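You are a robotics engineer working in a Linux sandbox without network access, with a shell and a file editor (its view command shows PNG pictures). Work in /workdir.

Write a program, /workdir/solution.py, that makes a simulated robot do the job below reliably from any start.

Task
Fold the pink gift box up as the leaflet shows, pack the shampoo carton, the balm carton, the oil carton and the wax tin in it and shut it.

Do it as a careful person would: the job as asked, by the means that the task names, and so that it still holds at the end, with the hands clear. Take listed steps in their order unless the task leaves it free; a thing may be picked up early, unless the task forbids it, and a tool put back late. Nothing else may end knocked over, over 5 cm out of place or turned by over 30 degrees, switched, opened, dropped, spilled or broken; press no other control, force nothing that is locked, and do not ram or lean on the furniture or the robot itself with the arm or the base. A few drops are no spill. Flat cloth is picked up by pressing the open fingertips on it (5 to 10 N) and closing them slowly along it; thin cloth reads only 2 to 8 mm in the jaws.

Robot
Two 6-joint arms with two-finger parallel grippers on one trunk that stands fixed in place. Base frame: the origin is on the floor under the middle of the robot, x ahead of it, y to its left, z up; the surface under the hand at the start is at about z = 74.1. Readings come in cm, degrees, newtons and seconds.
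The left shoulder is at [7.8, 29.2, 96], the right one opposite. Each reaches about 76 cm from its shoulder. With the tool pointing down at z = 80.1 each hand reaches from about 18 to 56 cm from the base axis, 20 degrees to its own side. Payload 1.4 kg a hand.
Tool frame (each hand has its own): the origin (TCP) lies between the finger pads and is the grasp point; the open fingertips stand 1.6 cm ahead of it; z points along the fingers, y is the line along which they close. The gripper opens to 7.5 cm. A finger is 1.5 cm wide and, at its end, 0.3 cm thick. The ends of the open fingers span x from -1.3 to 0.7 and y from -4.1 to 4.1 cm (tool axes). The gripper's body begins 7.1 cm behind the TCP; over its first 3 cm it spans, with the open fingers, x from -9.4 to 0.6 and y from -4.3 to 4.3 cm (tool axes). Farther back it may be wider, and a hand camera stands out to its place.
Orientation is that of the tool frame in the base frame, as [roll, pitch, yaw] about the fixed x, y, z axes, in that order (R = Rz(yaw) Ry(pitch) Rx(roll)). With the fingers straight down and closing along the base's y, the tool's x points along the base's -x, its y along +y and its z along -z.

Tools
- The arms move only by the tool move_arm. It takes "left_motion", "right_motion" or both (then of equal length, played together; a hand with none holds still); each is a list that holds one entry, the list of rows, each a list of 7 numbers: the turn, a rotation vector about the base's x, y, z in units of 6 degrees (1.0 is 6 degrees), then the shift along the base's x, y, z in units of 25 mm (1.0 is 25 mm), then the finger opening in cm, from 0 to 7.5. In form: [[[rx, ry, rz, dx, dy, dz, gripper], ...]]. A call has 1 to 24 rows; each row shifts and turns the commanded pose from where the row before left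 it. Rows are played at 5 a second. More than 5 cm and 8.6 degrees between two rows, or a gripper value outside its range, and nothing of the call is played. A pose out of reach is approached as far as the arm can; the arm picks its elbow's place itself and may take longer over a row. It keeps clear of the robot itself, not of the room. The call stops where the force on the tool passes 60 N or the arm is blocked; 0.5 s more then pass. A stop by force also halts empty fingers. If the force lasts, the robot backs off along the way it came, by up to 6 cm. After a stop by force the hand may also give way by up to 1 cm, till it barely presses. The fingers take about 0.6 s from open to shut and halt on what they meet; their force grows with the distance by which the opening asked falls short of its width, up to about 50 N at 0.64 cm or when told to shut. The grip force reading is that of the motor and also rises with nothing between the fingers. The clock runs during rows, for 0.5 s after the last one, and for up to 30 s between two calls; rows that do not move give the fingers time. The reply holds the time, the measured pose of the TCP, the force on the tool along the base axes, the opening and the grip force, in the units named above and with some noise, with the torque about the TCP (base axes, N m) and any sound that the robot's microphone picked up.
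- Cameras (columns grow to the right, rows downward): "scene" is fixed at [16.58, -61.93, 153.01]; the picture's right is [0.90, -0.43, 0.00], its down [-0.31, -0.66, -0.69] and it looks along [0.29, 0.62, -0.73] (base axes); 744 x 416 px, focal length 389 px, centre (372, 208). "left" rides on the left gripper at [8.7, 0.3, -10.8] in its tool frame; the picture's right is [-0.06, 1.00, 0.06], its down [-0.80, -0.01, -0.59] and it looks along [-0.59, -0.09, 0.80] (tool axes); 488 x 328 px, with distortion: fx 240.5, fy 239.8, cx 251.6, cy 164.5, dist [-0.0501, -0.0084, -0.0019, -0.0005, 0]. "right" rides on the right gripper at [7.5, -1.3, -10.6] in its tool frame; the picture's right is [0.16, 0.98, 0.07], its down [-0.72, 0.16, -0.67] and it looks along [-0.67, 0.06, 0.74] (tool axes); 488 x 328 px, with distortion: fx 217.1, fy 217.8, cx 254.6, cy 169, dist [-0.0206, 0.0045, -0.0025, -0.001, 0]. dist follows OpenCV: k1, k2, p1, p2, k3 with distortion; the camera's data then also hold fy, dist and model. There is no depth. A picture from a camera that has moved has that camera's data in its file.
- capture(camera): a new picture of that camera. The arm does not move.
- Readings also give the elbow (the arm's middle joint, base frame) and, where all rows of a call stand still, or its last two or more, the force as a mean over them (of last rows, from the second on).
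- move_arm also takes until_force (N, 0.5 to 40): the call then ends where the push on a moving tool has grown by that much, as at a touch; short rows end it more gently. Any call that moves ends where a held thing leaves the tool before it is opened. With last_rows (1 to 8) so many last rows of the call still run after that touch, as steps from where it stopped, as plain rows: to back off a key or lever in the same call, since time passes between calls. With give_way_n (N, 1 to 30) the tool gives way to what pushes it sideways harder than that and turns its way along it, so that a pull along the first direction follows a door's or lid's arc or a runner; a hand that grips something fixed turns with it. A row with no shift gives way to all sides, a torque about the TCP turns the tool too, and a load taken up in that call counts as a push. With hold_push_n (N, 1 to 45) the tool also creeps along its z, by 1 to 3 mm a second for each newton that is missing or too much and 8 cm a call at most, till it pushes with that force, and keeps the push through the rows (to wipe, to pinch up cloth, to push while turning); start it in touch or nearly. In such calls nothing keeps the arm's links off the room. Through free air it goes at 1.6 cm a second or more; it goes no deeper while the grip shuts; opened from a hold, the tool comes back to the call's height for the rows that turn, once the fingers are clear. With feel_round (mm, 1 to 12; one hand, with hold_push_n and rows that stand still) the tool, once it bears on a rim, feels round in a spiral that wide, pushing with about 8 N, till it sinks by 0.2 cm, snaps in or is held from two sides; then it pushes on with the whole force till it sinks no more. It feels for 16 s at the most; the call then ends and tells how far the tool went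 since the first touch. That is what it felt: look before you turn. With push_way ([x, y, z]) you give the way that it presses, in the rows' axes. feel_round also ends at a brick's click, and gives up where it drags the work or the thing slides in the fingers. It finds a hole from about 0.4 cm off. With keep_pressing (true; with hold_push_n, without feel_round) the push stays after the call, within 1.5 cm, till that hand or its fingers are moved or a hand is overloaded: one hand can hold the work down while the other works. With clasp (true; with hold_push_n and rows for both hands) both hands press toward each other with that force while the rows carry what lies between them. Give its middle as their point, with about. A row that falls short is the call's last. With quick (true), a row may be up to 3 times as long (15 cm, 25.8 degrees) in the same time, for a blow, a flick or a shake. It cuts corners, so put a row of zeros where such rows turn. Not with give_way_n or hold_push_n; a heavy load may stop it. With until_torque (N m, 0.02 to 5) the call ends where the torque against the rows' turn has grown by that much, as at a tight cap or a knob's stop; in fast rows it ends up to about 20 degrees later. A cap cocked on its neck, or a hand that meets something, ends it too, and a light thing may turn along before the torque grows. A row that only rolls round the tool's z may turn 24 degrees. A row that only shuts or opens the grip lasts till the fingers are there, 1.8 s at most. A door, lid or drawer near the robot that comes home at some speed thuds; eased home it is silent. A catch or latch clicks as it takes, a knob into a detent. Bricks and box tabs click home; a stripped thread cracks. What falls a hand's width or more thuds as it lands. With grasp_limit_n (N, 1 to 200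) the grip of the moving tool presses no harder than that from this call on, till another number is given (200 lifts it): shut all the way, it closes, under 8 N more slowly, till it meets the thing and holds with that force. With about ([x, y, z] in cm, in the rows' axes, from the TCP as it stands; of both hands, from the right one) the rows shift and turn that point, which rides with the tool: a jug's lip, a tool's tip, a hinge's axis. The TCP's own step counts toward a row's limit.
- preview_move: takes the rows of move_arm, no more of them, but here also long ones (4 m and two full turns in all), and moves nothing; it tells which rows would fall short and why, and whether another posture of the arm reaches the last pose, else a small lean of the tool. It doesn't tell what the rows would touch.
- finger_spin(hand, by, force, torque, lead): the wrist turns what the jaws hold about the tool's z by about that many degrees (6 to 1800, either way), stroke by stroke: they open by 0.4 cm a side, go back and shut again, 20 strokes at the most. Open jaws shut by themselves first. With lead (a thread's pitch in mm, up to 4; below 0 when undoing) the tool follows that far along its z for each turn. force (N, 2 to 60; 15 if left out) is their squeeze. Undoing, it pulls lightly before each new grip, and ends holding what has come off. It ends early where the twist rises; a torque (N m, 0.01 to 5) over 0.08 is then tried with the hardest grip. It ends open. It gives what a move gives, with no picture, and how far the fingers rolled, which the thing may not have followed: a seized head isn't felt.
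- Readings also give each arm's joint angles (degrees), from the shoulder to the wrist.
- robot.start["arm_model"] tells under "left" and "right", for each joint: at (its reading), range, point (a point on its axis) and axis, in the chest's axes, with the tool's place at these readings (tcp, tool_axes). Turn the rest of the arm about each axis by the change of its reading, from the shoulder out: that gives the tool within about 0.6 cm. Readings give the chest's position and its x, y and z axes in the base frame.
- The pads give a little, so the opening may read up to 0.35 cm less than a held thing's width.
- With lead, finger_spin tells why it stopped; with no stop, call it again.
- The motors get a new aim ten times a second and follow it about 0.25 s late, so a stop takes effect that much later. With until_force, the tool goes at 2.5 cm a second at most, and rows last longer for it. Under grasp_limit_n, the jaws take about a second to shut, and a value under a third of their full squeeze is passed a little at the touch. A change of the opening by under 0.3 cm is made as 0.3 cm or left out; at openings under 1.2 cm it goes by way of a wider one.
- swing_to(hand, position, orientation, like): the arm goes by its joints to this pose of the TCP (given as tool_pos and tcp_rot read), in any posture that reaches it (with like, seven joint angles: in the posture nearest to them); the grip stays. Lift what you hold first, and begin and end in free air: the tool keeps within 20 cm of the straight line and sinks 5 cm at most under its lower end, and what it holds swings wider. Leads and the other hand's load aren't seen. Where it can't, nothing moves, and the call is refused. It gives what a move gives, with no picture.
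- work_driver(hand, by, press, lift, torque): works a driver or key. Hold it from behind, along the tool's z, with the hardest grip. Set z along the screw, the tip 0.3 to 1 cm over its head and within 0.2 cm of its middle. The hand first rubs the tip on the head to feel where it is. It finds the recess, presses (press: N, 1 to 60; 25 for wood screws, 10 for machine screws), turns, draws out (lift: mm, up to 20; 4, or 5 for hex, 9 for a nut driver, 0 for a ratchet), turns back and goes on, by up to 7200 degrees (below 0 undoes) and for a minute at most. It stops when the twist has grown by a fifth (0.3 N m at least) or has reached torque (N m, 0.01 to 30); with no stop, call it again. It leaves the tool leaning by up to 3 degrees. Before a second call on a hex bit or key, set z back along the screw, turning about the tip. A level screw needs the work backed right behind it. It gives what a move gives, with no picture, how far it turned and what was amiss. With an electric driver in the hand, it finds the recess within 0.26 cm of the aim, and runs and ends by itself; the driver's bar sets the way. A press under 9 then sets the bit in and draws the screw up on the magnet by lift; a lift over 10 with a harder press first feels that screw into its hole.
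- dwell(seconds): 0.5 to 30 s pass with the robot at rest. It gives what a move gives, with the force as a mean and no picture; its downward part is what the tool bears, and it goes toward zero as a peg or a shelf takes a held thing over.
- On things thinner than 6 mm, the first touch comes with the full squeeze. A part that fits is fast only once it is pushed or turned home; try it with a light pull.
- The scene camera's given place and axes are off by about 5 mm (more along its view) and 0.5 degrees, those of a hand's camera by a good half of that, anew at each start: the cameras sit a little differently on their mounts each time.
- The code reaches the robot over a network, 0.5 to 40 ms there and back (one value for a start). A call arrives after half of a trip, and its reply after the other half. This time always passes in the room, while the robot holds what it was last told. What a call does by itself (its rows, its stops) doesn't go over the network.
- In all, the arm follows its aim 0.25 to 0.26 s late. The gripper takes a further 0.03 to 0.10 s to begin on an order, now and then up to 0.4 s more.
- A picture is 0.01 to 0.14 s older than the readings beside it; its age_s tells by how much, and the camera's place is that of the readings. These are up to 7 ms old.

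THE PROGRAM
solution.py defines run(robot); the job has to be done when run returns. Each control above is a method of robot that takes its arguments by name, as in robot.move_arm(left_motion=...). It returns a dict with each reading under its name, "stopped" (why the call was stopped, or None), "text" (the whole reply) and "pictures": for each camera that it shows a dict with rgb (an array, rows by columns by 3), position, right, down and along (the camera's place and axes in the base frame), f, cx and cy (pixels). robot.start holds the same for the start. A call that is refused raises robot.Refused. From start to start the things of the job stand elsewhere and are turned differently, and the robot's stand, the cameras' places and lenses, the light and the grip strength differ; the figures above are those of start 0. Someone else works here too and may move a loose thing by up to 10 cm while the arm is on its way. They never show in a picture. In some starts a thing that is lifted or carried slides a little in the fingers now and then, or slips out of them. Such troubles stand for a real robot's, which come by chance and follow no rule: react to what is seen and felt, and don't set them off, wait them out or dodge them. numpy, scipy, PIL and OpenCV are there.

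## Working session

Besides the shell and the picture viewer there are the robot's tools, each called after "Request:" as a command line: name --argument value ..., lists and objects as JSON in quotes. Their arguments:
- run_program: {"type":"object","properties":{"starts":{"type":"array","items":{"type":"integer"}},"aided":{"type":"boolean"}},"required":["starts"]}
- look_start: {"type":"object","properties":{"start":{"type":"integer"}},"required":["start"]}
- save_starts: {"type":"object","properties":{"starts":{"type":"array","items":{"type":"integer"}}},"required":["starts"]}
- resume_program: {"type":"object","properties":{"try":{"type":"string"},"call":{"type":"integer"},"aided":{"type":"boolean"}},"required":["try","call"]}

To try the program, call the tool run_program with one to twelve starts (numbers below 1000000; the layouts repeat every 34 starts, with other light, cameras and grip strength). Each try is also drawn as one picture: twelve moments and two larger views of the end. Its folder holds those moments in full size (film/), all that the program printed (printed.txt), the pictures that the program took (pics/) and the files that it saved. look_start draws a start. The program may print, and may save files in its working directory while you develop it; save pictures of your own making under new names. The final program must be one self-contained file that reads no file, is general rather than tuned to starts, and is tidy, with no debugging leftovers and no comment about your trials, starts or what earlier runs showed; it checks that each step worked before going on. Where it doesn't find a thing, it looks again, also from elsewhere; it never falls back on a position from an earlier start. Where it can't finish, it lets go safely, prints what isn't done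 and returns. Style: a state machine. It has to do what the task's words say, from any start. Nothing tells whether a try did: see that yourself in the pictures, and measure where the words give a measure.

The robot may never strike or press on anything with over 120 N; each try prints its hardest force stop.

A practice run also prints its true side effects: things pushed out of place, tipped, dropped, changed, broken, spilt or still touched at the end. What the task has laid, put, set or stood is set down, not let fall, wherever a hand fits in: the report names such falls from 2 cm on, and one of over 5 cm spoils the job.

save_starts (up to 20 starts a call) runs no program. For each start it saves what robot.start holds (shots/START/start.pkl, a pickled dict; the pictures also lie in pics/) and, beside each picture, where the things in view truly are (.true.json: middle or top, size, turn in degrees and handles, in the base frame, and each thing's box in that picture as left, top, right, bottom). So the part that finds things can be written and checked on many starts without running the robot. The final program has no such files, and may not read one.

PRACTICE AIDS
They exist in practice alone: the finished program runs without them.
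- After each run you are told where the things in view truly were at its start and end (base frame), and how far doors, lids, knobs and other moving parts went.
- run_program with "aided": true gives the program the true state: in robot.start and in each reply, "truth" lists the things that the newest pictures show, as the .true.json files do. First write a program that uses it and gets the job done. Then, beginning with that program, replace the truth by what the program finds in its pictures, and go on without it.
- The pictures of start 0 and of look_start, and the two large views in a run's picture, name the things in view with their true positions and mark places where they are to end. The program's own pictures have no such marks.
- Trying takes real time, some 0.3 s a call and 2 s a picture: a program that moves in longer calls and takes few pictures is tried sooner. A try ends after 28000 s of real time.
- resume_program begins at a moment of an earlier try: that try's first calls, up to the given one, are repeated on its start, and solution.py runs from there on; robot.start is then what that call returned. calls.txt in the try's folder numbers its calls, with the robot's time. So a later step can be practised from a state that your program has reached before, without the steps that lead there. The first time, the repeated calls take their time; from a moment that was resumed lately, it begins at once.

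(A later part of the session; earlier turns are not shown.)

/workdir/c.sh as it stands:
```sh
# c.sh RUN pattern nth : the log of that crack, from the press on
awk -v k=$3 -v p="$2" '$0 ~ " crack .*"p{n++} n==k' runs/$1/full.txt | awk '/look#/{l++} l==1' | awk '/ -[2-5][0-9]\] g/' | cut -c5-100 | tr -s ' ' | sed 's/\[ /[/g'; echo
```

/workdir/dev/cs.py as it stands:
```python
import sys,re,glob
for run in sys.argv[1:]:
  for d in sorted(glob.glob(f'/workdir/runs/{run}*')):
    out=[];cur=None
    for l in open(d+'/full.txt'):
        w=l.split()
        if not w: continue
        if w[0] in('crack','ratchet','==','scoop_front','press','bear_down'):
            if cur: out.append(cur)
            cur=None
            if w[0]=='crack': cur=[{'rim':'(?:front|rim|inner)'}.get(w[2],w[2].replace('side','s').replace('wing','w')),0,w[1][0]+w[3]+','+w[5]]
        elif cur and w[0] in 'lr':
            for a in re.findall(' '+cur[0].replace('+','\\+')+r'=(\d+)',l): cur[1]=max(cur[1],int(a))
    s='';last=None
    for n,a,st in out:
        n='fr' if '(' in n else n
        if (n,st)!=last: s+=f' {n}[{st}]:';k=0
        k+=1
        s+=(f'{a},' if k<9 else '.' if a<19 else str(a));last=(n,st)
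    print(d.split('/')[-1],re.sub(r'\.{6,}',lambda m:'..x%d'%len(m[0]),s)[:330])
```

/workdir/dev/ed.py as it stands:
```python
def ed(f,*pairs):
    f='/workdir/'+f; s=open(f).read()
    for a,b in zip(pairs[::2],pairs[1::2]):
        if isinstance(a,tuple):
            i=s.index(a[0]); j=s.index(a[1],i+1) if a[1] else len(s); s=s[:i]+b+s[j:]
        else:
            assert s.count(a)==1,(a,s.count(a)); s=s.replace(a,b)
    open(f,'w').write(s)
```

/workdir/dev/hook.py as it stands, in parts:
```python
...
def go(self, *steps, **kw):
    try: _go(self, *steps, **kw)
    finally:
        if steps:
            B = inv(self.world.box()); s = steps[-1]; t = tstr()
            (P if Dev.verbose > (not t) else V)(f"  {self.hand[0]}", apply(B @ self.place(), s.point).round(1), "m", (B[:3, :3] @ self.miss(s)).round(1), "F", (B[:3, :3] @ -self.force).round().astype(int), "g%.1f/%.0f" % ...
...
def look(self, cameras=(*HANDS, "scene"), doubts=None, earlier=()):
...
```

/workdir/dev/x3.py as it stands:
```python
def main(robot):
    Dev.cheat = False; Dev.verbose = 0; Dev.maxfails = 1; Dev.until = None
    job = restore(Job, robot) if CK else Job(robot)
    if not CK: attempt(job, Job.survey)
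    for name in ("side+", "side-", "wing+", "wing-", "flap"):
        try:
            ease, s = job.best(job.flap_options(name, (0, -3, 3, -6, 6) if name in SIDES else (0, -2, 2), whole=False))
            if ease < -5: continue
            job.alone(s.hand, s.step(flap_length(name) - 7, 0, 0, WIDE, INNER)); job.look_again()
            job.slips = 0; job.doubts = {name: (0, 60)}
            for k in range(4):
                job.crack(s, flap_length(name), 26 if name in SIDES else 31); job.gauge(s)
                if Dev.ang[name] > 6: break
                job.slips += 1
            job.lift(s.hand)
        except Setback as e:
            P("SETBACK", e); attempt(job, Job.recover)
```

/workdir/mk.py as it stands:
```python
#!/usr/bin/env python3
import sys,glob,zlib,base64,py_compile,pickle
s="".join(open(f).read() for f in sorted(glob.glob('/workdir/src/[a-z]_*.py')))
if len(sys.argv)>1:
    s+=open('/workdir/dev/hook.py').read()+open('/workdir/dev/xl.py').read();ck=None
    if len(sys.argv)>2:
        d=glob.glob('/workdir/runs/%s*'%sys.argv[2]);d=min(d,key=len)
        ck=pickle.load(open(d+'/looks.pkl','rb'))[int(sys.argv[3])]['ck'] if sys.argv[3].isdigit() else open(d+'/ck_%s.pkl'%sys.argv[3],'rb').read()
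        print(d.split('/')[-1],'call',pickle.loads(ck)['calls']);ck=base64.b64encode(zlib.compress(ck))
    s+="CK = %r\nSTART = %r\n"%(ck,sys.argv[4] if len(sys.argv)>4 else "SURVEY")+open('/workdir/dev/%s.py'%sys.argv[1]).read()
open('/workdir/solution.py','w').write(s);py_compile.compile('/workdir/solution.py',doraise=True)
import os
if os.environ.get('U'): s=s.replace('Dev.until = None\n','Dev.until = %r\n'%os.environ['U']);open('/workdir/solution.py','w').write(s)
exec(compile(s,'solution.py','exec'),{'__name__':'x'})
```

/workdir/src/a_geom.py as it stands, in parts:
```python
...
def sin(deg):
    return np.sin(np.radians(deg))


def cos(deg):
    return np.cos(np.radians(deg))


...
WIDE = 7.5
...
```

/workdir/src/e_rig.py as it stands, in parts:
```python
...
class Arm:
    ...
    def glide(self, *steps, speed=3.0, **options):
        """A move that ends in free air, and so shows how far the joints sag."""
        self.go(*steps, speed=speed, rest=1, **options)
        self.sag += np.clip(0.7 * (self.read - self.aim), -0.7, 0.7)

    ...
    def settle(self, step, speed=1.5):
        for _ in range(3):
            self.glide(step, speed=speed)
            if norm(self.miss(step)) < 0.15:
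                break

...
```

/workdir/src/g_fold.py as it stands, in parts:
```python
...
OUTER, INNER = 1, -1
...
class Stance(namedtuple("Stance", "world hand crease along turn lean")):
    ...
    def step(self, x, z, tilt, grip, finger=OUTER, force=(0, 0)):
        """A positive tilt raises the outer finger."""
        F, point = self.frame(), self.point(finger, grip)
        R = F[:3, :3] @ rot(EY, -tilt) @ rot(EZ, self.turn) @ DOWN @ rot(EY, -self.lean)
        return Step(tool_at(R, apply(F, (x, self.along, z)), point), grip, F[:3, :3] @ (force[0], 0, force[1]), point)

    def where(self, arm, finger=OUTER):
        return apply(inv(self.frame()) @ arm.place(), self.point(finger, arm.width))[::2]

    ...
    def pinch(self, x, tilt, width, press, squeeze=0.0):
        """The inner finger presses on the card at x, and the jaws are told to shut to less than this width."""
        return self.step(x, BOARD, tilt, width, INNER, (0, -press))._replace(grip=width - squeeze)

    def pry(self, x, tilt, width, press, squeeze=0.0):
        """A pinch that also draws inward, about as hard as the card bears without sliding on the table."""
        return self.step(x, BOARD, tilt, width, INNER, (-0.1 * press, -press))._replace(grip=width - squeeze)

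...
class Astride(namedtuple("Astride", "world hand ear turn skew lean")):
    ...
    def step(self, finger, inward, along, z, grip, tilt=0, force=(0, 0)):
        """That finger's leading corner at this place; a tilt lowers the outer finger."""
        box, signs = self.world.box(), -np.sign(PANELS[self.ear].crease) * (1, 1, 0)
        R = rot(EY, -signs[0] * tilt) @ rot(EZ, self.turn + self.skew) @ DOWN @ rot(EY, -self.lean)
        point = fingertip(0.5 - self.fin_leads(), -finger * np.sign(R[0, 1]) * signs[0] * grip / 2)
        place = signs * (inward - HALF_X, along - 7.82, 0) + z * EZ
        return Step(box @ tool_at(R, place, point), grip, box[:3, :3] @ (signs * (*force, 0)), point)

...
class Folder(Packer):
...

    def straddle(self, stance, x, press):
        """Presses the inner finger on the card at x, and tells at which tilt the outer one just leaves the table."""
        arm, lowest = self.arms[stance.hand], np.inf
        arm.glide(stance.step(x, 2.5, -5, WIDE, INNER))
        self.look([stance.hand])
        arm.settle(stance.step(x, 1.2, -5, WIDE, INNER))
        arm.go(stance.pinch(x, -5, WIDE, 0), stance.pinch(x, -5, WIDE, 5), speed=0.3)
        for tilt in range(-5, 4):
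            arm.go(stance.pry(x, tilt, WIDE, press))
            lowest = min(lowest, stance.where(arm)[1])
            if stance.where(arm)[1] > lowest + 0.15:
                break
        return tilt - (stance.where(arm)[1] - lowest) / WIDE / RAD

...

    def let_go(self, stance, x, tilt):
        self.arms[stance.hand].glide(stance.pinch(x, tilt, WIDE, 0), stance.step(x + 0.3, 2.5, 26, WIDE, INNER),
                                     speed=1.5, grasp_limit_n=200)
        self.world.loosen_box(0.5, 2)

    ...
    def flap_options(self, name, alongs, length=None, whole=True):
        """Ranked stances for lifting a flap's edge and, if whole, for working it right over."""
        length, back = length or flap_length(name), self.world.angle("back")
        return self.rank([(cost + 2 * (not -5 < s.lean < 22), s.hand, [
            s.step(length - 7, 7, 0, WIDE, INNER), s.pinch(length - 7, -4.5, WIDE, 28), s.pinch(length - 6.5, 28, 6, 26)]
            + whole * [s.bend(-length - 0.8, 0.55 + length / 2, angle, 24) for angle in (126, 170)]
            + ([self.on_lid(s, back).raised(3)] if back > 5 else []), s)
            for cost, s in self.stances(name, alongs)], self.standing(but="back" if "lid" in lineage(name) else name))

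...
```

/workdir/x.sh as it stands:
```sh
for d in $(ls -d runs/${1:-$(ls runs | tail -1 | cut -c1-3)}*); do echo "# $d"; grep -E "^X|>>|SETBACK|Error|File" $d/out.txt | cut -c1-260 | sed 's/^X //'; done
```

Request:
run_program --starts '[1,6,15,22]' --aided true

```text
start 1: the program ran to its end; ended at 94 s after 82 calls; force stops 0; side effects: none; picture: runs/095_start1/film.png
truly, at the start (base frame, cm): pink gift box middle [50.0, -9.0, 74.9], turned -7.0 degrees; shampoo carton middle [46.9, -35.9, 75.9], turned 14.0 degrees; pink gift box inside top [50.0, -8.9, 75.1], turned -7.0 degrees; balm carton middle [45.9, -46.4, 76.0], turned 150.0 degrees; oil carton middle [56.2, 32.2, 75.9], turned -156.0 degrees; wax tin middle [35.9, 27.6, 76.0], turned -88.0 degrees; pink gift box left front ear middle [37.2, -18.3, 74.9], turned to -0.0 degrees (shut 90.0, open 0.0); pink gift box inner wall middle [48.0, -24.8, 74.9], turned to 0.0 degrees (shut 90.0, open 0.0); pink gift box wall top middle [48.3, -22.1, 74.9], turned to -0.0 degrees (shut 90.0, open 0.0); pink gift box left side middle [38.5, -7.6, 74.9], turned to 0.0 degrees (shut 90.0, open 0.0); pink gift box front wall middle [48.7, -19.5, 74.9], turned to -0.0 degrees (shut 90.0, open 0.0); pink gift box left back ear middle [39.9, 2.8, 74.9], turned to 0.0 degrees (shut 90.0, open 0.0); pink gift box left lid wing middle [42.1, 13.0, 74.9], turned to 0.0 degrees (shut 90.0, open 0.0); pink gift box right front ear middle [60.1, -21.1, 74.9], turned to -0.0 degrees (shut 90.0, open 0.0); pink gift box back wall middle [51.3, 1.4, 74.9], turned to -0.0 degrees (shut 90.0, open 0.0); pink gift box lid middle [52.5, 11.3, 74.9], turned to 0.0 degrees (shut 90.0, open 0.0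)
truly, at the end (base frame, cm): pink gift box middle [49.6, -8.9, 75.0], turned -7.0 degrees; shampoo carton middle [46.9, -35.9, 75.9], turned 14.0 degrees; pink gift box inside top [49.6, -8.7, 75.1], turned -7.0 degrees; balm carton middle [45.9, -46.4, 76.0], turned 150.0 degrees; oil carton middle [56.2, 32.2, 75.9], turned -156.0 degrees; wax tin middle [35.9, 27.6, 76.0], turned -88.0 degrees; pink gift box lid flap middle [53.4, 20.8, 75.7], turned to 23.6 degrees (shut 90.0, open 0.0); pink gift box lid middle [52.2, 11.5, 74.9], turned to 0.0 degrees (shut 90.0, open 0.0); pink gift box right lid wing middle [62.7, 10.4, 75.0], turned to 0.1 degrees (shut 90.0, open 0.0); pink gift box left lid wing middle [41.8, 13.1, 75.0], turned to 0.1 degrees (shut 90.0, open 0.0); pink gift box back wall middle [50.9, 1.5, 75.0], turned to -0.0 degrees (shut 90.0, open 0.0); pink gift box left back ear middle [39.6, 3.0, 75.5], turned to 0.0 degrees (shut 90.0, open 0.0); pink gift box right back ear middle [62.3, 0.0, 75.0], turned to 0.0 degrees (shut 90.0, open 0.0); pink gift box left front ear middle [36.8, -18.1, 75.5], turned to 0.0 degrees (shut 90.0, open 0.0); pink gift box inner wall middle [47.5, -24.6, 75.0], turned to -0.0 degrees (shut 90.0, open 0.0); pink gift box wall top middle [47.8, -22.0, 75.0], turned to -0.0 degrees (shut 90.0, open 0.0)
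truly, parts that move: pink gift box left front ear turns from 90 (shut) to 0 (open) degrees: -0 at the start, -0 to -0 on the way, 0 at the end; pink gift box inner wall turns from 90 (shut) to 0 (open) degrees: 0 at the start, 0 to 0 on the way, -0 at the end; pink gift box wall top turns from 90 (shut) to 0 (open) degrees: -0 at the start, -0 to -0 on the way, -0 at the end; pink gift box left side turns from 90 (shut) to 0 (open) degrees: 0 at the start, 0 to 39.6 on the way, 14.1 at the end; pink gift box front wall turns from 90 (shut) to 0 (open) degrees: -0 at the start, -0 to -0 on the way, 0 at the end; pink gift box left back ear turns from 90 (shut) to 0 (open) degrees: 0 at the start, 0 to 0 on the way, 0 at the end; pink gift box left lid wing turns from 90 (shut) to 0 (open) degrees: 0 at the start, 0 to 0.1 on the way, 0.1 at the end; pink gift box right front ear turns from 90 (shut) to 0 (open) degrees: -0 at the start, -0 to -0 on the way, 0 at the end

start 6: the program ran to its end; ended at 245 s after 229 calls; force stops 0; side effects: none; picture: runs/095_start6/film.png
truly, at the start (base frame, cm): pink gift box middle [50.7, 5.0, 74.1], turned 0.0 degrees; shampoo carton middle [42.9, 43.4, 75.0], turned 44.0 degrees; pink gift box inside top [50.7, 5.2, 74.3], turned 0.0 degrees; balm carton middle [38.0, -36.3, 75.1], turned -124.0 degrees; oil carton middle [59.1, -35.0, 75.1], turned 164.0 degrees; wax tin middle [32.5, -5.3, 75.1], turned -33.0 degrees; pink gift box left back ear middle [39.2, 15.5, 74.1], turned to 0.0 degrees (shut 90.0, open 0.0); pink gift box left side middle [39.2, 5.0, 74.1], turned to 0.0 degrees (shut 90.0, open 0.0); pink gift box left lid wing middle [40.2, 25.8, 74.1], turned to 0.0 degrees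 (shut 90.0, open 0.0); pink gift box back wall middle [50.7, 15.6, 74.1], turned to -0.0 degrees (shut 90.0, open 0.0); pink gift box left front ear middle [39.2, -5.7, 74.1], turned to -0.0 degrees (shut 90.0, open 0.0); pink gift box lid middle [50.7, 25.6, 74.1], turned to 0.0 degrees (shut 90.0, open 0.0); pink gift box inner wall middle [50.7, -10.8, 74.1], turned to 0.0 degrees (shut 90.0, open 0.0); pink gift box front wall middle [50.7, -5.5, 74.1], turned to -0.0 degrees (shut 90.0, open 0.0); pink gift box wall top middle [50.7, -8.2, 74.1], turned to -0.0 degrees (shut 90.0, open 0.0); pink gift box lid flap middle [50.6, 35.1, 74.1], turned to 0.0 degrees (shut 90.0, open 0.0)
truly, at the end (base frame, cm): pink gift box middle [49.5, 5.4, 74.1], turned 0.0 degrees; shampoo carton middle [42.9, 43.4, 75.0], turned 44.0 degrees; pink gift box inside top [49.5, 5.5, 74.3], turned 0.0 degrees; balm carton middle [38.0, -36.3, 75.1], turned -124.0 degrees; oil carton middle [59.1, -35.0, 75.1], turned 164.0 degrees; wax tin middle [32.5, -5.3, 75.1], turned -33.0 degrees; pink gift box lid flap middle [49.3, 35.4, 74.7], turned to 18.9 degrees (shut 90.0, open 0.0); pink gift box lid middle [49.4, 25.9, 74.1], turned to 0.1 degrees (shut 90.0, open 0.0); pink gift box left lid wing middle [39.0, 26.1, 74.8], turned to 21.7 degrees (shut 90.0, open 0.0); pink gift box right lid wing middle [59.9, 26.3, 74.1], turned to 0.1 degrees (shut 90.0, open 0.0); pink gift box back wall middle [49.4, 15.9, 74.1], turned to -0.1 degrees (shut 90.0, open 0.0); pink gift box right back ear middle [60.9, 15.9, 74.1], turned to 0.0 degrees (shut 90.0, open 0.0); pink gift box left back ear middle [37.9, 15.8, 74.1], turned to 0.0 degrees (shut 90.0, open 0.0); pink gift box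 right side middle [61.0, 5.5, 74.1], turned to 0.0 degrees (shut 90.0, open 0.0); pink gift box left side middle [38.0, 5.3, 74.1], turned to 0.0 degrees (shut 90.0, open 0.0); pink gift box inner wall middle [49.6, -10.5, 74.1], turned to -0.0 degrees (shut 90.0, open 0.0)
truly, parts that move: pink gift box left back ear turns from 90 (shut) to 0 (open) degrees: 0 at the start, 0 to 0 on the way, 0 at the end; pink gift box left side turns from 90 (shut) to 0 (open) degrees: 0 at the start, 0 to 11.9 on the way, 0 at the end; pink gift box left lid wing turns from 90 (shut) to 0 (open) degrees: 0 at the start, 0 to 52.3 on the way, 21.7 at the end; pink gift box back wall turns from 90 (shut) to 0 (open) degrees: -0 at the start, -0.1 to -0 on the way, -0.1 at the end; pink gift box left front ear turns from 90 (shut) to 0 (open) degrees: -0 at the start, -0 to -0 on the way, 0 at the end; pink gift box lid turns from 90 (shut) to 0 (open) degrees: 0 at the start, 0 to 0.1 on the way, 0.1 at the end; pink gift box inner wall turns from 90 (shut) to 0 (open) degrees: 0 at the start, 0 to 0 on the way, -0 at the end; pink gift box front wall turns from 90 (shut) to 0 (open) degrees: -0 at the start, -0 to 0.1 on the way, 0.1 at the end

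start 15: the program ran to its end; ended at 267 s after 236 calls; force stops 0; side effects: none; picture: runs/095_start15/film.png
truly, at the start (base frame, cm): pink gift box middle [43.2, 0.6, 73.3], turned 1.0 degrees; shampoo carton middle [47.1, 37.3, 74.3], turned 18.0 degrees; pink gift box inside top [43.2, 0.7, 73.5], turned 1.0 degrees; balm carton middle [61.7, -30.0, 74.3], turned 77.0 degrees; oil carton middle [29.0, -41.9, 74.3], turned 81.0 degrees; wax tin middle [27.2, 32.5, 74.3], turned -140.0 degrees; pink gift box left lid wing middle [32.3, 21.2, 73.3], turned to 0.0 degrees (shut 90.0, open 0.0); pink gift box lid middle [42.9, 21.1, 73.3], turned to 0.0 degrees (shut 90.0, open 0.0); pink gift box left back ear middle [31.5, 10.8, 73.3], turned to 0.0 degrees (shut 90.0, open 0.0); pink gift box back wall middle [43.0, 11.1, 73.3], turned to -0.0 degrees (shut 90.0, open 0.0); pink gift box left front ear middle [31.9, -10.4, 73.3], turned to -0.0 degrees (shut 90.0, open 0.0); pink gift box lid flap middle [42.7, 30.6, 73.3], turned to 0.0 degrees (shut 90.0, open 0.0); pink gift box wall top middle [43.5, -12.6, 73.3], turned to -0.0 degrees (shut 90.0, open 0.0); pink gift box inner wall middle [43.5, -15.3, 73.3], turned to 0.0 degrees (shut 90.0, open 0.0); pink gift box front wall middle [43.4, -10.0, 73.3], turned to -0.0 degrees (shut 90.0, open 0.0); pink gift box left side middle [31.7, 0.4, 73.3], turned to 0.0 degrees (shut 90.0, open 0.0)
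truly, at the end (base frame, cm): pink gift box middle [43.3, 0.6, 73.3], turned 1.0 degrees; shampoo carton middle [47.1, 37.3, 74.3], turned 18.0 degrees; pink gift box inside top [43.3, 0.7, 73.5], turned 1.0 degrees; balm carton middle [61.7, -30.0, 74.3], turned 77.0 degrees; oil carton middle [29.0, -41.9, 74.3], turned 81.0 degrees; wax tin middle [27.2, 32.5, 74.3], turned -140.0 degrees; pink gift box lid flap middle [42.8, 30.4, 74.2], turned to 26.6 degrees (shut 90.0, open 0.0); pink gift box lid middle [43.0, 21.1, 73.3], turned to 0.0 degrees (shut 90.0, open 0.0); pink gift box left lid wing middle [32.6, 21.2, 74.0], turned to 23.3 degrees (shut 90.0, open 0.0); pink gift box right lid wing middle [53.3, 21.6, 74.1], turned to 25.3 degrees (shut 90.0, open 0.0); pink gift box back wall middle [43.1, 11.1, 73.3], turned to -0.0 degrees (shut 90.0, open 0.0); pink gift box left back ear middle [31.7, 10.9, 73.9], turned to 0.0 degrees (shut 90.0, open 0.0); pink gift box right back ear middle [54.6, 11.2, 73.3], turned to 0.0 degrees (shut 90.0, open 0.0); pink gift box inner wall middle [43.6, -15.3, 73.3], turned to 0.0 degrees (shut 90.0, open 0.0); pink gift box left front ear middle [32.1, -10.4, 73.9], turned to 0.0 degrees (shut 90.0, open 0.0); pink gift box left side middle [31.9, 0.4, 74.0], turned to 15.5 degrees (shut 90.0, open 0.0)
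truly, parts that move: pink gift box left lid wing turns from 90 (shut) to 0 (open) degrees: 0 at the start, 0 to 46.4 on the way, 23.3 at the end; pink gift box lid turns from 90 (shut) to 0 (open) degrees: 0 at the start, 0 to 0.1 on the way, 0 at the end; pink gift box left back ear turns from 90 (shut) to 0 (open) degrees: 0 at the start, 0 to 0 on the way, 0 at the end; pink gift box back wall turns from 90 (shut) to 0 (open) degrees: -0 at the start, -0.1 to -0 on the way, -0 at the end; pink gift box left front ear turns from 90 (shut) to 0 (open) degrees: -0 at the start, -0 to -0 on the way, 0 at the end; pink gift box lid flap turns from 90 (shut) to 0 (open) degrees: 0 at the start, 0 to 60.3 on the way, 26.6 at the end; pink gift box wall top turns from 90 (shut) to 0 (open) degrees: -0 at the start, -0 to -0 on the way, 0 at the end; pink gift box inner wall turns from 90 (shut) to 0 (open) degrees: 0 at the start, 0 to 0 on the way, 0 at the end

start 22: the program ran to its end; ended at 234 s after 210 calls; force stops 0; side effects: none; picture: runs/095_start22/film.png
truly, at the start (base frame, cm): pink gift box middle [44.0, 9.3, 73.6], turned 171.0 degrees; shampoo carton middle [48.3, 35.1, 74.5], turned -117.0 degrees; pink gift box inside top [44.0, 9.2, 73.8], turned 171.0 degrees; balm carton middle [55.4, -33.6, 74.6], turned -74.0 degrees; oil carton middle [41.0, -29.2, 74.5], turned -90.0 degrees; wax tin middle [35.9, 39.0, 74.6], turned 158.0 degrees; pink gift box right lid wing middle [30.4, -9.7, 73.6], turned to 0.0 degrees (shut 90.0, open 0.0); pink gift box right back ear middle [31.0, 0.7, 73.6], turned to 0.0 degrees (shut 90.0, open 0.0); pink gift box right front ear middle [34.2, 21.7, 73.6], turned to -0.0 degrees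 (shut 90.0, open 0.0); pink gift box right side middle [32.6, 11.1, 73.6], turned to -0.0 degrees (shut 90.0, open 0.0); pink gift box lid middle [40.9, -11.0, 73.6], turned to -0.0 degrees (shut 90.0, open 0.0); pink gift box back wall middle [42.4, -1.1, 73.6], turned to -0.0 degrees (shut 90.0, open 0.0); pink gift box lid flap middle [39.4, -20.4, 73.6], turned to 0.0 degrees (shut 90.0, open 0.0); pink gift box front wall middle [45.6, 19.7, 73.6], turned to -0.0 degrees (shut 90.0, open 0.0); pink gift box wall top middle [46.0, 22.4, 73.6], turned to -0.0 degrees (shut 90.0, open 0.0); pink gift box inner wall middle [46.4, 25.0, 73.6], turned to -0.0 degrees (shut 90.0, open 0.0)
truly, at the end (base frame, cm): pink gift box middle [44.0, 9.1, 73.6], turned 172.0 degrees; shampoo carton middle [48.3, 35.1, 74.5], turned -117.0 degrees; pink gift box inside top [44.0, 8.9, 73.8], turned 172.0 degrees; balm carton middle [55.4, -33.6, 74.6], turned -74.0 degrees; oil carton middle [41.0, -29.2, 74.5], turned -90.0 degrees; wax tin middle [35.9, 39.0, 74.6], turned 158.0 degrees; pink gift box lid flap middle [39.8, -20.5, 74.5], turned to 26.5 degrees (shut 90.0, open 0.0); pink gift box lid middle [41.1, -11.2, 73.6], turned to 0.0 degrees (shut 90.0, open 0.0); pink gift box right lid wing middle [30.9, -10.1, 74.6], turned to 31.9 degrees (shut 90.0, open 0.0); pink gift box left lid wing middle [51.2, -13.0, 74.5], turned to 29.9 degrees (shut 90.0, open 0.0); pink gift box back wall middle [42.5, -1.3, 73.6], turned to -0.0 degrees (shut 90.0, open 0.0); pink gift box right back ear middle [31.3, 0.3, 74.4], turned to 0.0 degrees (shut 90.0, open 0.0); pink gift box right front ear middle [34.3, 21.3, 74.4], turned to -0.0 degrees (shut 90.0, open 0.0); pink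 gift box left back ear middle [53.9, -2.9, 73.6], turned to 0.0 degrees (shut 90.0, open 0.0); pink gift box inner wall middle [46.3, 24.8, 73.6], turned to -0.0 degrees (shut 90.0, open 0.0); pink gift box wall top middle [45.9, 22.2, 73.6], turned to -0.0 degrees (shut 90.0, open 0.0)
truly, parts that move: pink gift box right lid wing turns from 90 (shut) to 0 (open) degrees: 0 at the start, 0 to 69.1 on the way, 31.9 at the end; pink gift box right back ear turns from 90 (shut) to 0 (open) degrees: 0 at the start, 0 to 0 on the way, 0 at the end; pink gift box right front ear turns from 90 (shut) to 0 (open) degrees: -0 at the start, -0 to -0 on the way, -0 at the end; pink gift box right side turns from 90 (shut) to 0 (open) degrees: -0 at the start, -0 to 47.4 on the way, 19.6 at the end; pink gift box lid turns from 90 (shut) to 0 (open) degrees: -0 at the start, -0 to 0.1 on the way, 0 at the end; pink gift box back wall turns from 90 (shut) to 0 (open) degrees: -0 at the start, -0.1 to -0 on the way, -0 at the end; pink gift box lid flap turns from 90 (shut) to 0 (open) degrees: 0 at the start, 0 to 60.1 on the way, 26.5 at the end; pink gift box front wall turns from 90 (shut) to 0 (open) degrees: -0 at the start, -0 to -0 on the way, 0 at the end
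```

```bash
cd /workdir && python3 dev/cs.py 095; ./c.sh 095_start6 side- 1; ./c.sh 095_start6 side- 4;  ./c.sh 095_start6 wing- 1; ./c.sh 095_start15 side- 1
```

```text
095_start1  s-[r0,12]:40,
095_start15  s+[l6,26]:0,0,0,0, s-[l0,4]:40, w+[l0,4]:56, w-[l0,4]:46,
095_start22  s+[l0,4]:47, s-[l6,12]:0,0, w+[r-2,4]:69, w-[r0,4]:0,64,
095_start6  s-[l0,19]:11,4,12,5, w-[l0,4]:6,0,52,
[-7.2 0.2 -0. ] m [-0.4 0.2 -0.3] F [-4 0 -32] g7.5/0 
[-7.3 0.2 -0.1] m [-0.5 0.2 -0.4] F [3 -1 -31] g7.5/0 
[-7.2 0.4 -0.2] m [-0.4 0.4 -0.4] F [4 0 -32] g7.5/0 
[-7.2 0.5 -0.1] m [-0.4 0.5 -0.4] F [4 -1 -31] g7.5/0 
[-7.2 0.5 -0.1] m [-0.4 0.5 -0.4] F [4 0 -31] g7.5/0 
[-7.3 0.3 -0.1] m [-0.5 0.3 -0.4] F [-3 0 -32] g7.5/0 
[-7.4 0.5 -0.1] m [-0.6 0.5 -0.4] F [2 1 -32] g6.7/11 
[-7.6 0.6 -0.1] m [0. 0.6 -0.4] F [4 1 -31] g6.7/7 s-=4
[-7.5 0.6 -0.1] m [0.1 0.6 -0.4] F [5 0 -30] g6.4/11 s-=11
[-7.4 0.6 -0.1] m [0.4 0.6 -0.4] F [3 0 -31] g5.8/0 s-=0
[-7.3 0.6 0. ] m [1.1 0.6 -0.3] F [5 0 -32] g5.4/0 
[-7.1 0.5 0.5] m [1.6 0.5 0.2] F [5 -2 -30] g5.0/0 
[-7.2 0.5 0.5] m [0.1 0.5 0.3] F [4 -1 -26] g5.8/0 

[-7.2 0.2 -0.1] m [-0.4 0.2 -0.3] F [-6 1 -37] g7.4/0 
[-7.2 0.2 -0.2] m [-0.4 0.2 -0.5] F [3 -1 -40] g7.5/0 
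[-7.1 0.4 -0.2] m [-0.3 0.4 -0.5] F [6 -1 -40] g7.5/0 
[-7.1 0.4 -0.2] m [-0.3 0.4 -0.5] F [1 1 -36] g7.5/0 
[-7.1 0.5 -0.2] m [-0.3 0.5 -0.5] F [3 1 -39] g7.5/0 
[-7.1 0.5 -0.2] m [-0.3 0.5 -0.5] F [5 1 -41] g7.4/0 
[-7.1 0.4 -0.1] m [-0.3 0.4 -0.4] F [-2 0 -39] g7.5/0 
[-7.2 0.5 -0.2] m [-0.4 0.5 -0.5] F [3 0 -41] g6.9/11 box=50.1,5.1,0,t0
[-7.3 0.5 -0.2] m [0. 0.5 -0.5] F [6 0 -40] g6.9/10 s-=5
[-6.9 0.6 -0.2] m [0.3 0.6 -0.5] F [5 1 -39] g6.5/0 s-=0
[-7. 0.7 -0.2] m [0.6 0.7 -0.5] F [6 0 -40] g6.1/0 
[-7. 0.7 -0.2] m [1. 0.7 -0.5] F [5 -1 -39] g5.6/0 
[-7. 0.8 -0.2] m [1.4 0.8 -0.5] F [4 0 -36] g5.2/0 
[-6.9 0.7 -0. ] m [0.2 0.7 -0.3] F [4 0 -33] g6.1/0 

[-5.9 21.9 -0. ] m [-0.5 0.1 -0.3] F [-3 1 -30] g7.4/0 
[-5.8 22. -0.2] m [-0.4 0.2 -0.5] F [-5 0 -30] g7.4/0 
[-5.9 21.9 -0.3] m [-0.5 0.1 -0.6] F [-1 -1 -30] g7.4/0 
[-5.9 21.9 -0.3] m [-0.5 0.1 -0.6] F [5 -1 -29] g7.5/0 
[-5.9 22. -0.3] m [-0.5 0.2 -0.6] F [4 0 -29] g7.5/0 
[-5.8 22. -0.2] m [-0.4 0.2 -0.5] F [-6 -1 -27] g7.4/0 
[-6.3 22.1 -0.3] m [-0.9 0.3 -0.6] F [1 0 -28] g6.8/8 
[-6.2 21.9 -0.2] m [0.2 0.1 -0.5] F [5 -1 -30] g6.5/3 w-=6
[-6.3 22. -0.1] m [0.3 0.2 -0.4] F [4 -1 -29] g6.0/0 w-=0
[-6.2 22. 0.2] m [0.7 0.2 -0.1] F [5 -1 -31] g5.6/0 
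[-6.3 22. 0.2] m [0.9 0.2 -0.1] F [5 -2 -29] g5.2/0 
[-6.3 22. 0.2] m [1.3 0.2 -0.1] F [5 -2 -28] g4.8/0 
[-6.3 22. 0.3] m [0.1 0.2 -0. ] F [5 -1 -26] g5.6/0 

[-7.3 -0. 0.1] m [-0.5 -0. -0.2] F [-4 0 -36] g7.5/0 
[-7.1 0.2 0. ] m [-0.3 0.2 -0.2] F [2 0 -33] g7.5/0 
[-7.1 0.2 0. ] m [-0.3 0.2 -0.3] F [3 -2 -33] g7.5/0 
[-7.1 0.2 0.1] m [-0.3 0.2 -0.2] F [5 -1 -32] g7.5/0 
[-7.1 0.2 0.1] m [-0.3 0.2 -0.2] F [3 0 -32] g7.5/0 
[-7.1 0.1 0.1] m [-0.3 0.1 -0.2] F [-1 1 -32] g7.5/0 
[-7.2 0.2 0.1] m [-0.4 0.2 -0.2] F [1 0 -31] g6.9/14 
[-7.1 0.1 0.2] m [0.2 0.1 -0.1] F [5 0 -32] g6.9/13 s-=4
[-7. 0.1 0.2] m [0.2 0.1 -0.1] F [5 0 -32] g6.9/10 s-=12
[-7.2 0.3 0.2] m [-0. 0.3 -0.1] F [4 -1 -33] g6.8/12 s-=22
[-7. 0.2 0.4] m [0.1 0.2 0.1] F [4 -1 -33] g6.7/10 s-=32
[-6.9 0.1 0.7] m [0.2 0.1 0.4] F [4 -2 -31] g6.5/8 s-=40
[-6.8 0.1 0.7] m [0.1 0.1 0.4] F [0 0 -27] g7.4/0 s-=16
```

```bash
cd /workdir && ./c.sh 095_start15 side.\ 6 1; ./c.sh 095_start15 side.\ 6 3; ./c.sh 095_start22 side- 1; ./c.sh 095_start22 wing- 1; ./x.sh 095 | cut -c1-200
```

```text
[6.8 6.4 0.1] m [-0. 0.4 -0.2] F [6 0 -34] g7.4/0 
[6.8 6.3 0. ] m [-0. 0.3 -0.3] F [-3 3 -33] g7.5/0 
[6.8 6.3 0. ] m [-0. 0.3 -0.2] F [-4 0 -32] g7.4/0 
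[6.7 6.1 0.1] m [-0.1 0.1 -0.2] F [-5 0 -32] g7.4/0 
[6.9 6.6 0.1] m [0.1 0.6 -0.2] F [3 0 -34] g7.4/0 
[7.2 6.6 0. ] m [0.4 0.6 -0.3] F [-1 0 -34] g7.2/8 
[6.7 6.4 0. ] m [-0.4 0.4 -0.3] F [-4 1 -32] g6.8/0 
[6.6 6.3 0. ] m [-0.9 0.3 -0.3] F [-3 1 -32] g6.4/0 
[6.6 6.3 0. ] m [-1.2 0.3 -0.3] F [-3 0 -29] g6.0/0 
[6.6 6.4 0. ] m [-1.5 0.4 -0.3] F [-3 0 -27] g5.7/0 
[6.5 6.4 -0. ] m [-1.9 0.4 -0.3] F [0 -1 -26] g5.3/0 
[6.8 6.2 0.5] m [0.1 0.2 0.2] F [-3 0 -24] g6.2/0 

[6.8 6.4 0.1] m [-0.3 0.4 -0.2] F [6 2 -40] g7.4/0 
[6.8 6.4 0.1] m [-0.3 0.4 -0.2] F [-2 2 -39] g7.4/0 
[6.8 6.4 0.1] m [-0.3 0.4 -0.2] F [-5 3 -37] g7.5/0 
[6.8 6.3 0.1] m [-0.3 0.3 -0.2] F [-6 2 -36] g7.5/0 
[6.8 6.3 0.1] m [-0.3 0.3 -0.2] F [-7 3 -37] g7.5/0 
[6.8 6.5 0.1] m [-0.3 0.5 -0.2] F [9 -1 -39] g7.4/0 
[7. 6.5 0.1] m [-0.1 0.5 -0.2] F [0 0 -37] g7.0/14 
[6.7 6.3 0.1] m [-0.3 0.3 -0.2] F [-5 1 -34] g6.7/0 
[6.6 6.3 0. ] m [-0.7 0.3 -0.3] F [-2 -1 -31] g6.4/0 
[6.6 6.3 0. ] m [-1. 0.3 -0.3] F [-4 -1 -29] g6.0/0 
[6.6 6.3 -0. ] m [-1.3 0.3 -0.3] F [-2 0 -28] g5.6/0 
[6.5 6.3 -0. ] m [-1.7 0.3 -0.3] F [2 -2 -27] g5.2/0 
[6.7 6.2 0.3] m [0.1 0.2 0. ] F [-3 0 -23] g6.1/0 

[-5.6 -6.4 1.1] m [1.2 -0.4 0.9] F [3 -1 -23] g7.3/0 
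[-5.6 -6.3 0.6] m [1.2 -0.3 0.3] F [-3 0 -45] g7.4/0 fe-=2
[-5.4 -6.4 0.6] m [1.4 -0.4 0.3] F [-4 -1 -34] g7.4/0 
[-5.1 -6.3 0.5] m [1.7 -0.3 0.2] F [-6 -1 -33] g7.4/0 
[-5. -6.3 0.3] m [1.8 -0.3 0. ] F [-3 0 -34] g7.4/0 
[-4.8 -6.2 0.2] m [2. -0.2 -0.1] F [-6 0 -34] g7.4/0 
[-4.6 -6.2 0.1] m [2.2 -0.2 -0.2] F [-8 1 -33] g7.4/0 
[-4.5 -6.2 -0. ] m [2.3 -0.2 -0.3] F [-2 -1 -32] g7.4/0 
[-4.4 -6.2 -0.2] m [2.4 -0.2 -0.5] F [-2 -1 -32] g7.4/0 
[-4.3 -6.1 -0.3] m [2.5 -0.1 -0.6] F [-4 -2 -33] g7.4/0 
[-4.4 -6.2 -0.2] m [2.4 -0.2 -0.5] F [-7 -1 -33] g7.4/0 
[-5. -6.1 -0.4] m [1.8 -0.1 -0.7] F [-2 0 -32] g6.7/0 
[-5.4 -6.1 -0.4] m [1.4 -0.1 -0.7] F [-2 0 -32] g6.4/0 
[-5.8 -6.1 -0.6] m [1. -0.1 -0.9] F [-3 0 -30] g5.8/0 
[-5.3 -5.9 -0.8] m [0.8 0.1 -1.1] F [6 -2 -30] g5.4/0 
[-5. -5.4 -0.8] m [1.5 0.6 -1.1] F [7 -1 -32] g5.0/0 
[-4.7 -5.4 -0.9] m [1.8 0.6 -1.2] F [4 -1 -29] g5.0/0 
[-4.6 -5.3 -0.9] m [2. 0.7 -1.2] F [6 -2 -27] g5.0/0 
[-4.6 -5.4 -0.9] m [2. 0.6 -1.2] F [3 -1 -26] g5.0/0 
[-4.8 -5.1 -0.4] m [-0.1 0.9 -0.7] F [6 -2 -24] g5.8/0 

[-5. 22. 0.1] m [0.4 0.2 -0.2] F [-8 0 -31] g7.4/0 
[-5.1 22. 0.3] m [0.3 0.2 -0. ] F [2 3 -31] g7.5/0 
[-5.1 22. 0.4] m [0.3 0.2 0.1] F [-8 -2 -33] g7.4/0 
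[-5.7 22.1 0.2] m [-0.3 0.3 -0.1] F [-4 -1 -31] g6.6/0 
[-6.1 22. 0.1] m [-0.7 0.2 -0.2] F [-3 -2 -30] g6.2/0 
[-6.3 22. 0.1] m [-0.9 0.2 -0.1] F [0 0 -29] g6.1/11 
[-6.5 21.8 0.1] m [-0.2 0. -0.2] F [3 2 -30] g5.5/0 
[-6.6 21.8 -0.1] m [0.2 0. -0.4] F [5 0 -30] g5.2/0 
[-6.5 21.9 -0.2] m [0.5 0.1 -0.4] F [4 0 -31] g4.8/0 
[-6.5 21.8 -0.2] m [0.8 0. -0.5] F [5 0 -28] g4.3/0 
[-6.5 21.9 -0.2] m [1.2 0.1 -0.5] F [3 2 -28] g3.9/0 
[-6.8 21.7 0.2] m [-0.1 -0.1 -0.1] F [4 -1 -24] g4.8/0 

# runs/095_start1
# runs/095_start15
# runs/095_start22
  >> stopped in row 3 (left hand): the arm was blocked (hand on something outside); the commanded pose is now the measured one
SETBACK the left arm was stopped
# runs/095_start6
```

```bash
cd /workdir && python3 - <<'E'
exec(open('dev/ed.py').read())
ed('src/g_fold.py', ('    def straddle(self','    def let_go'), '''    def find_edge(self, stance, length):
        """Draws the outer finger along the table against a flat flap's edge, and tells where that is."""
        arm = self.arms[stance.hand]
        arm.glide(stance.step(length + 1, 2, -9, WIDE))
        self.look([stance.hand])
        arm.settle(stance.step(length + 1, 0.6, -9, WIDE))
        arm.go(stance.step(length + 1, 0, -9, WIDE, force=(0, -4)), speed=0.3)
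        for pull in (1, 2.5, 4, 5.5):
            arm.go(stance.step(length - 0.3, 0, -9, WIDE, force=(-pull, -4)), speed=0.3)
            if stance.where(arm)[0] < length - 0.1:
                break
        return stance.where(arm)[0]

    def crack(self, stance, length, top):
        """Lifts a flat flap by friction on its edge, till its crease gives. A hard pinch would jump over the edge."""
        arm, press = self.arms[stance.hand], min(33 + 3 * self.slips, 42)
        edge = self.find_edge(stance, length)
        arm.go(stance.pry(edge - 7.45, -7, WIDE, 5), stance.pry(edge - 7.45, -6, WIDE, press))
        arm.go(stance.pry(edge - 7.45, -6, WIDE, press, 0.7), rest=2, grasp_limit_n=0.25 * press)
        for tilts in np.linspace(-5, top, 24).reshape(-1, 4):
            width = max(arm.width, length + 0.8)
            xs = edge - length + np.sqrt(length ** 2 - np.minimum(width * sin(tilts + 2), 0.8 * length) ** 2) - width * cos(tilts)
            arm.go(*[stance.pry(x, tilt, width, np.interp(tilt, (18, 33), (press, 0.8 * press)), 0.6) for x, tilt in zip(xs, tilts)],
                   grasp_limit_n=press * np.interp(tilts[0], (5, 20), (0.33, 0.27)))
        arm.go(stance.pry(stance.where(arm, INNER)[0], top, min(arm.width + 1, WIDE), 0.8 * press))
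        self.let_go(stance, stance.where(arm, INNER)[0], top)

''',
's.pinch(length - 7, -4.5, WIDE, 28), s.pinch(length - 6.5, 28, 6, 26)]','s.pry(length - 7.5, -6, WIDE, 33), s.pry(length - 7.5, 24, 6.5, 29)]')
E
sed -i 's/26 if name in SIDES else 31/22/; s/if ease < -5: continue/if ease < -6: continue/' dev/x3.py
cat > dev/q5.py <<'E'
exec(open('/workdir/dev/off.py').read())
E
cat dev/off.py; ./mk.py x3
```

```text
exec(open('/workdir/dev/lk.py').read().split("\nif __name__")[0])
def job_at(run,i):
    d=min(glob.glob(f'/workdir/runs/{run}*'),key=len)
    d=pickle.loads(pickle.load(open(d+'/looks.pkl','rb'))[i]['ck']) if isinstance(i,int) else pickle.load(open(d+f'/ck_{i}.pkl','rb'))
    rig=Job.__new__(Job); rig.__dict__.update(d["rig"]); rig.world=World(None); rig.world.__dict__.update(d["world"]); rig.arms={}
    rig.world.goods={n: Good(*g) for n,g in d["goods"].items()}; rig.world.packed={n: Good(*g) for n,g in d["packed"].items()}
    for h in HANDS:
        a=rig.arms[h]=Arm.__new__(Arm); a.__dict__.update(d["arms"][h]); a.world,a.carried=rig.world,a.carried and Good(*a.carried)
    rig.truth=d
    return rig
def short(s): return None if s is None else tuple(np.round(x,1).tolist() if isinstance(x,(float,tuple)) else x for x in s[1:])
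```

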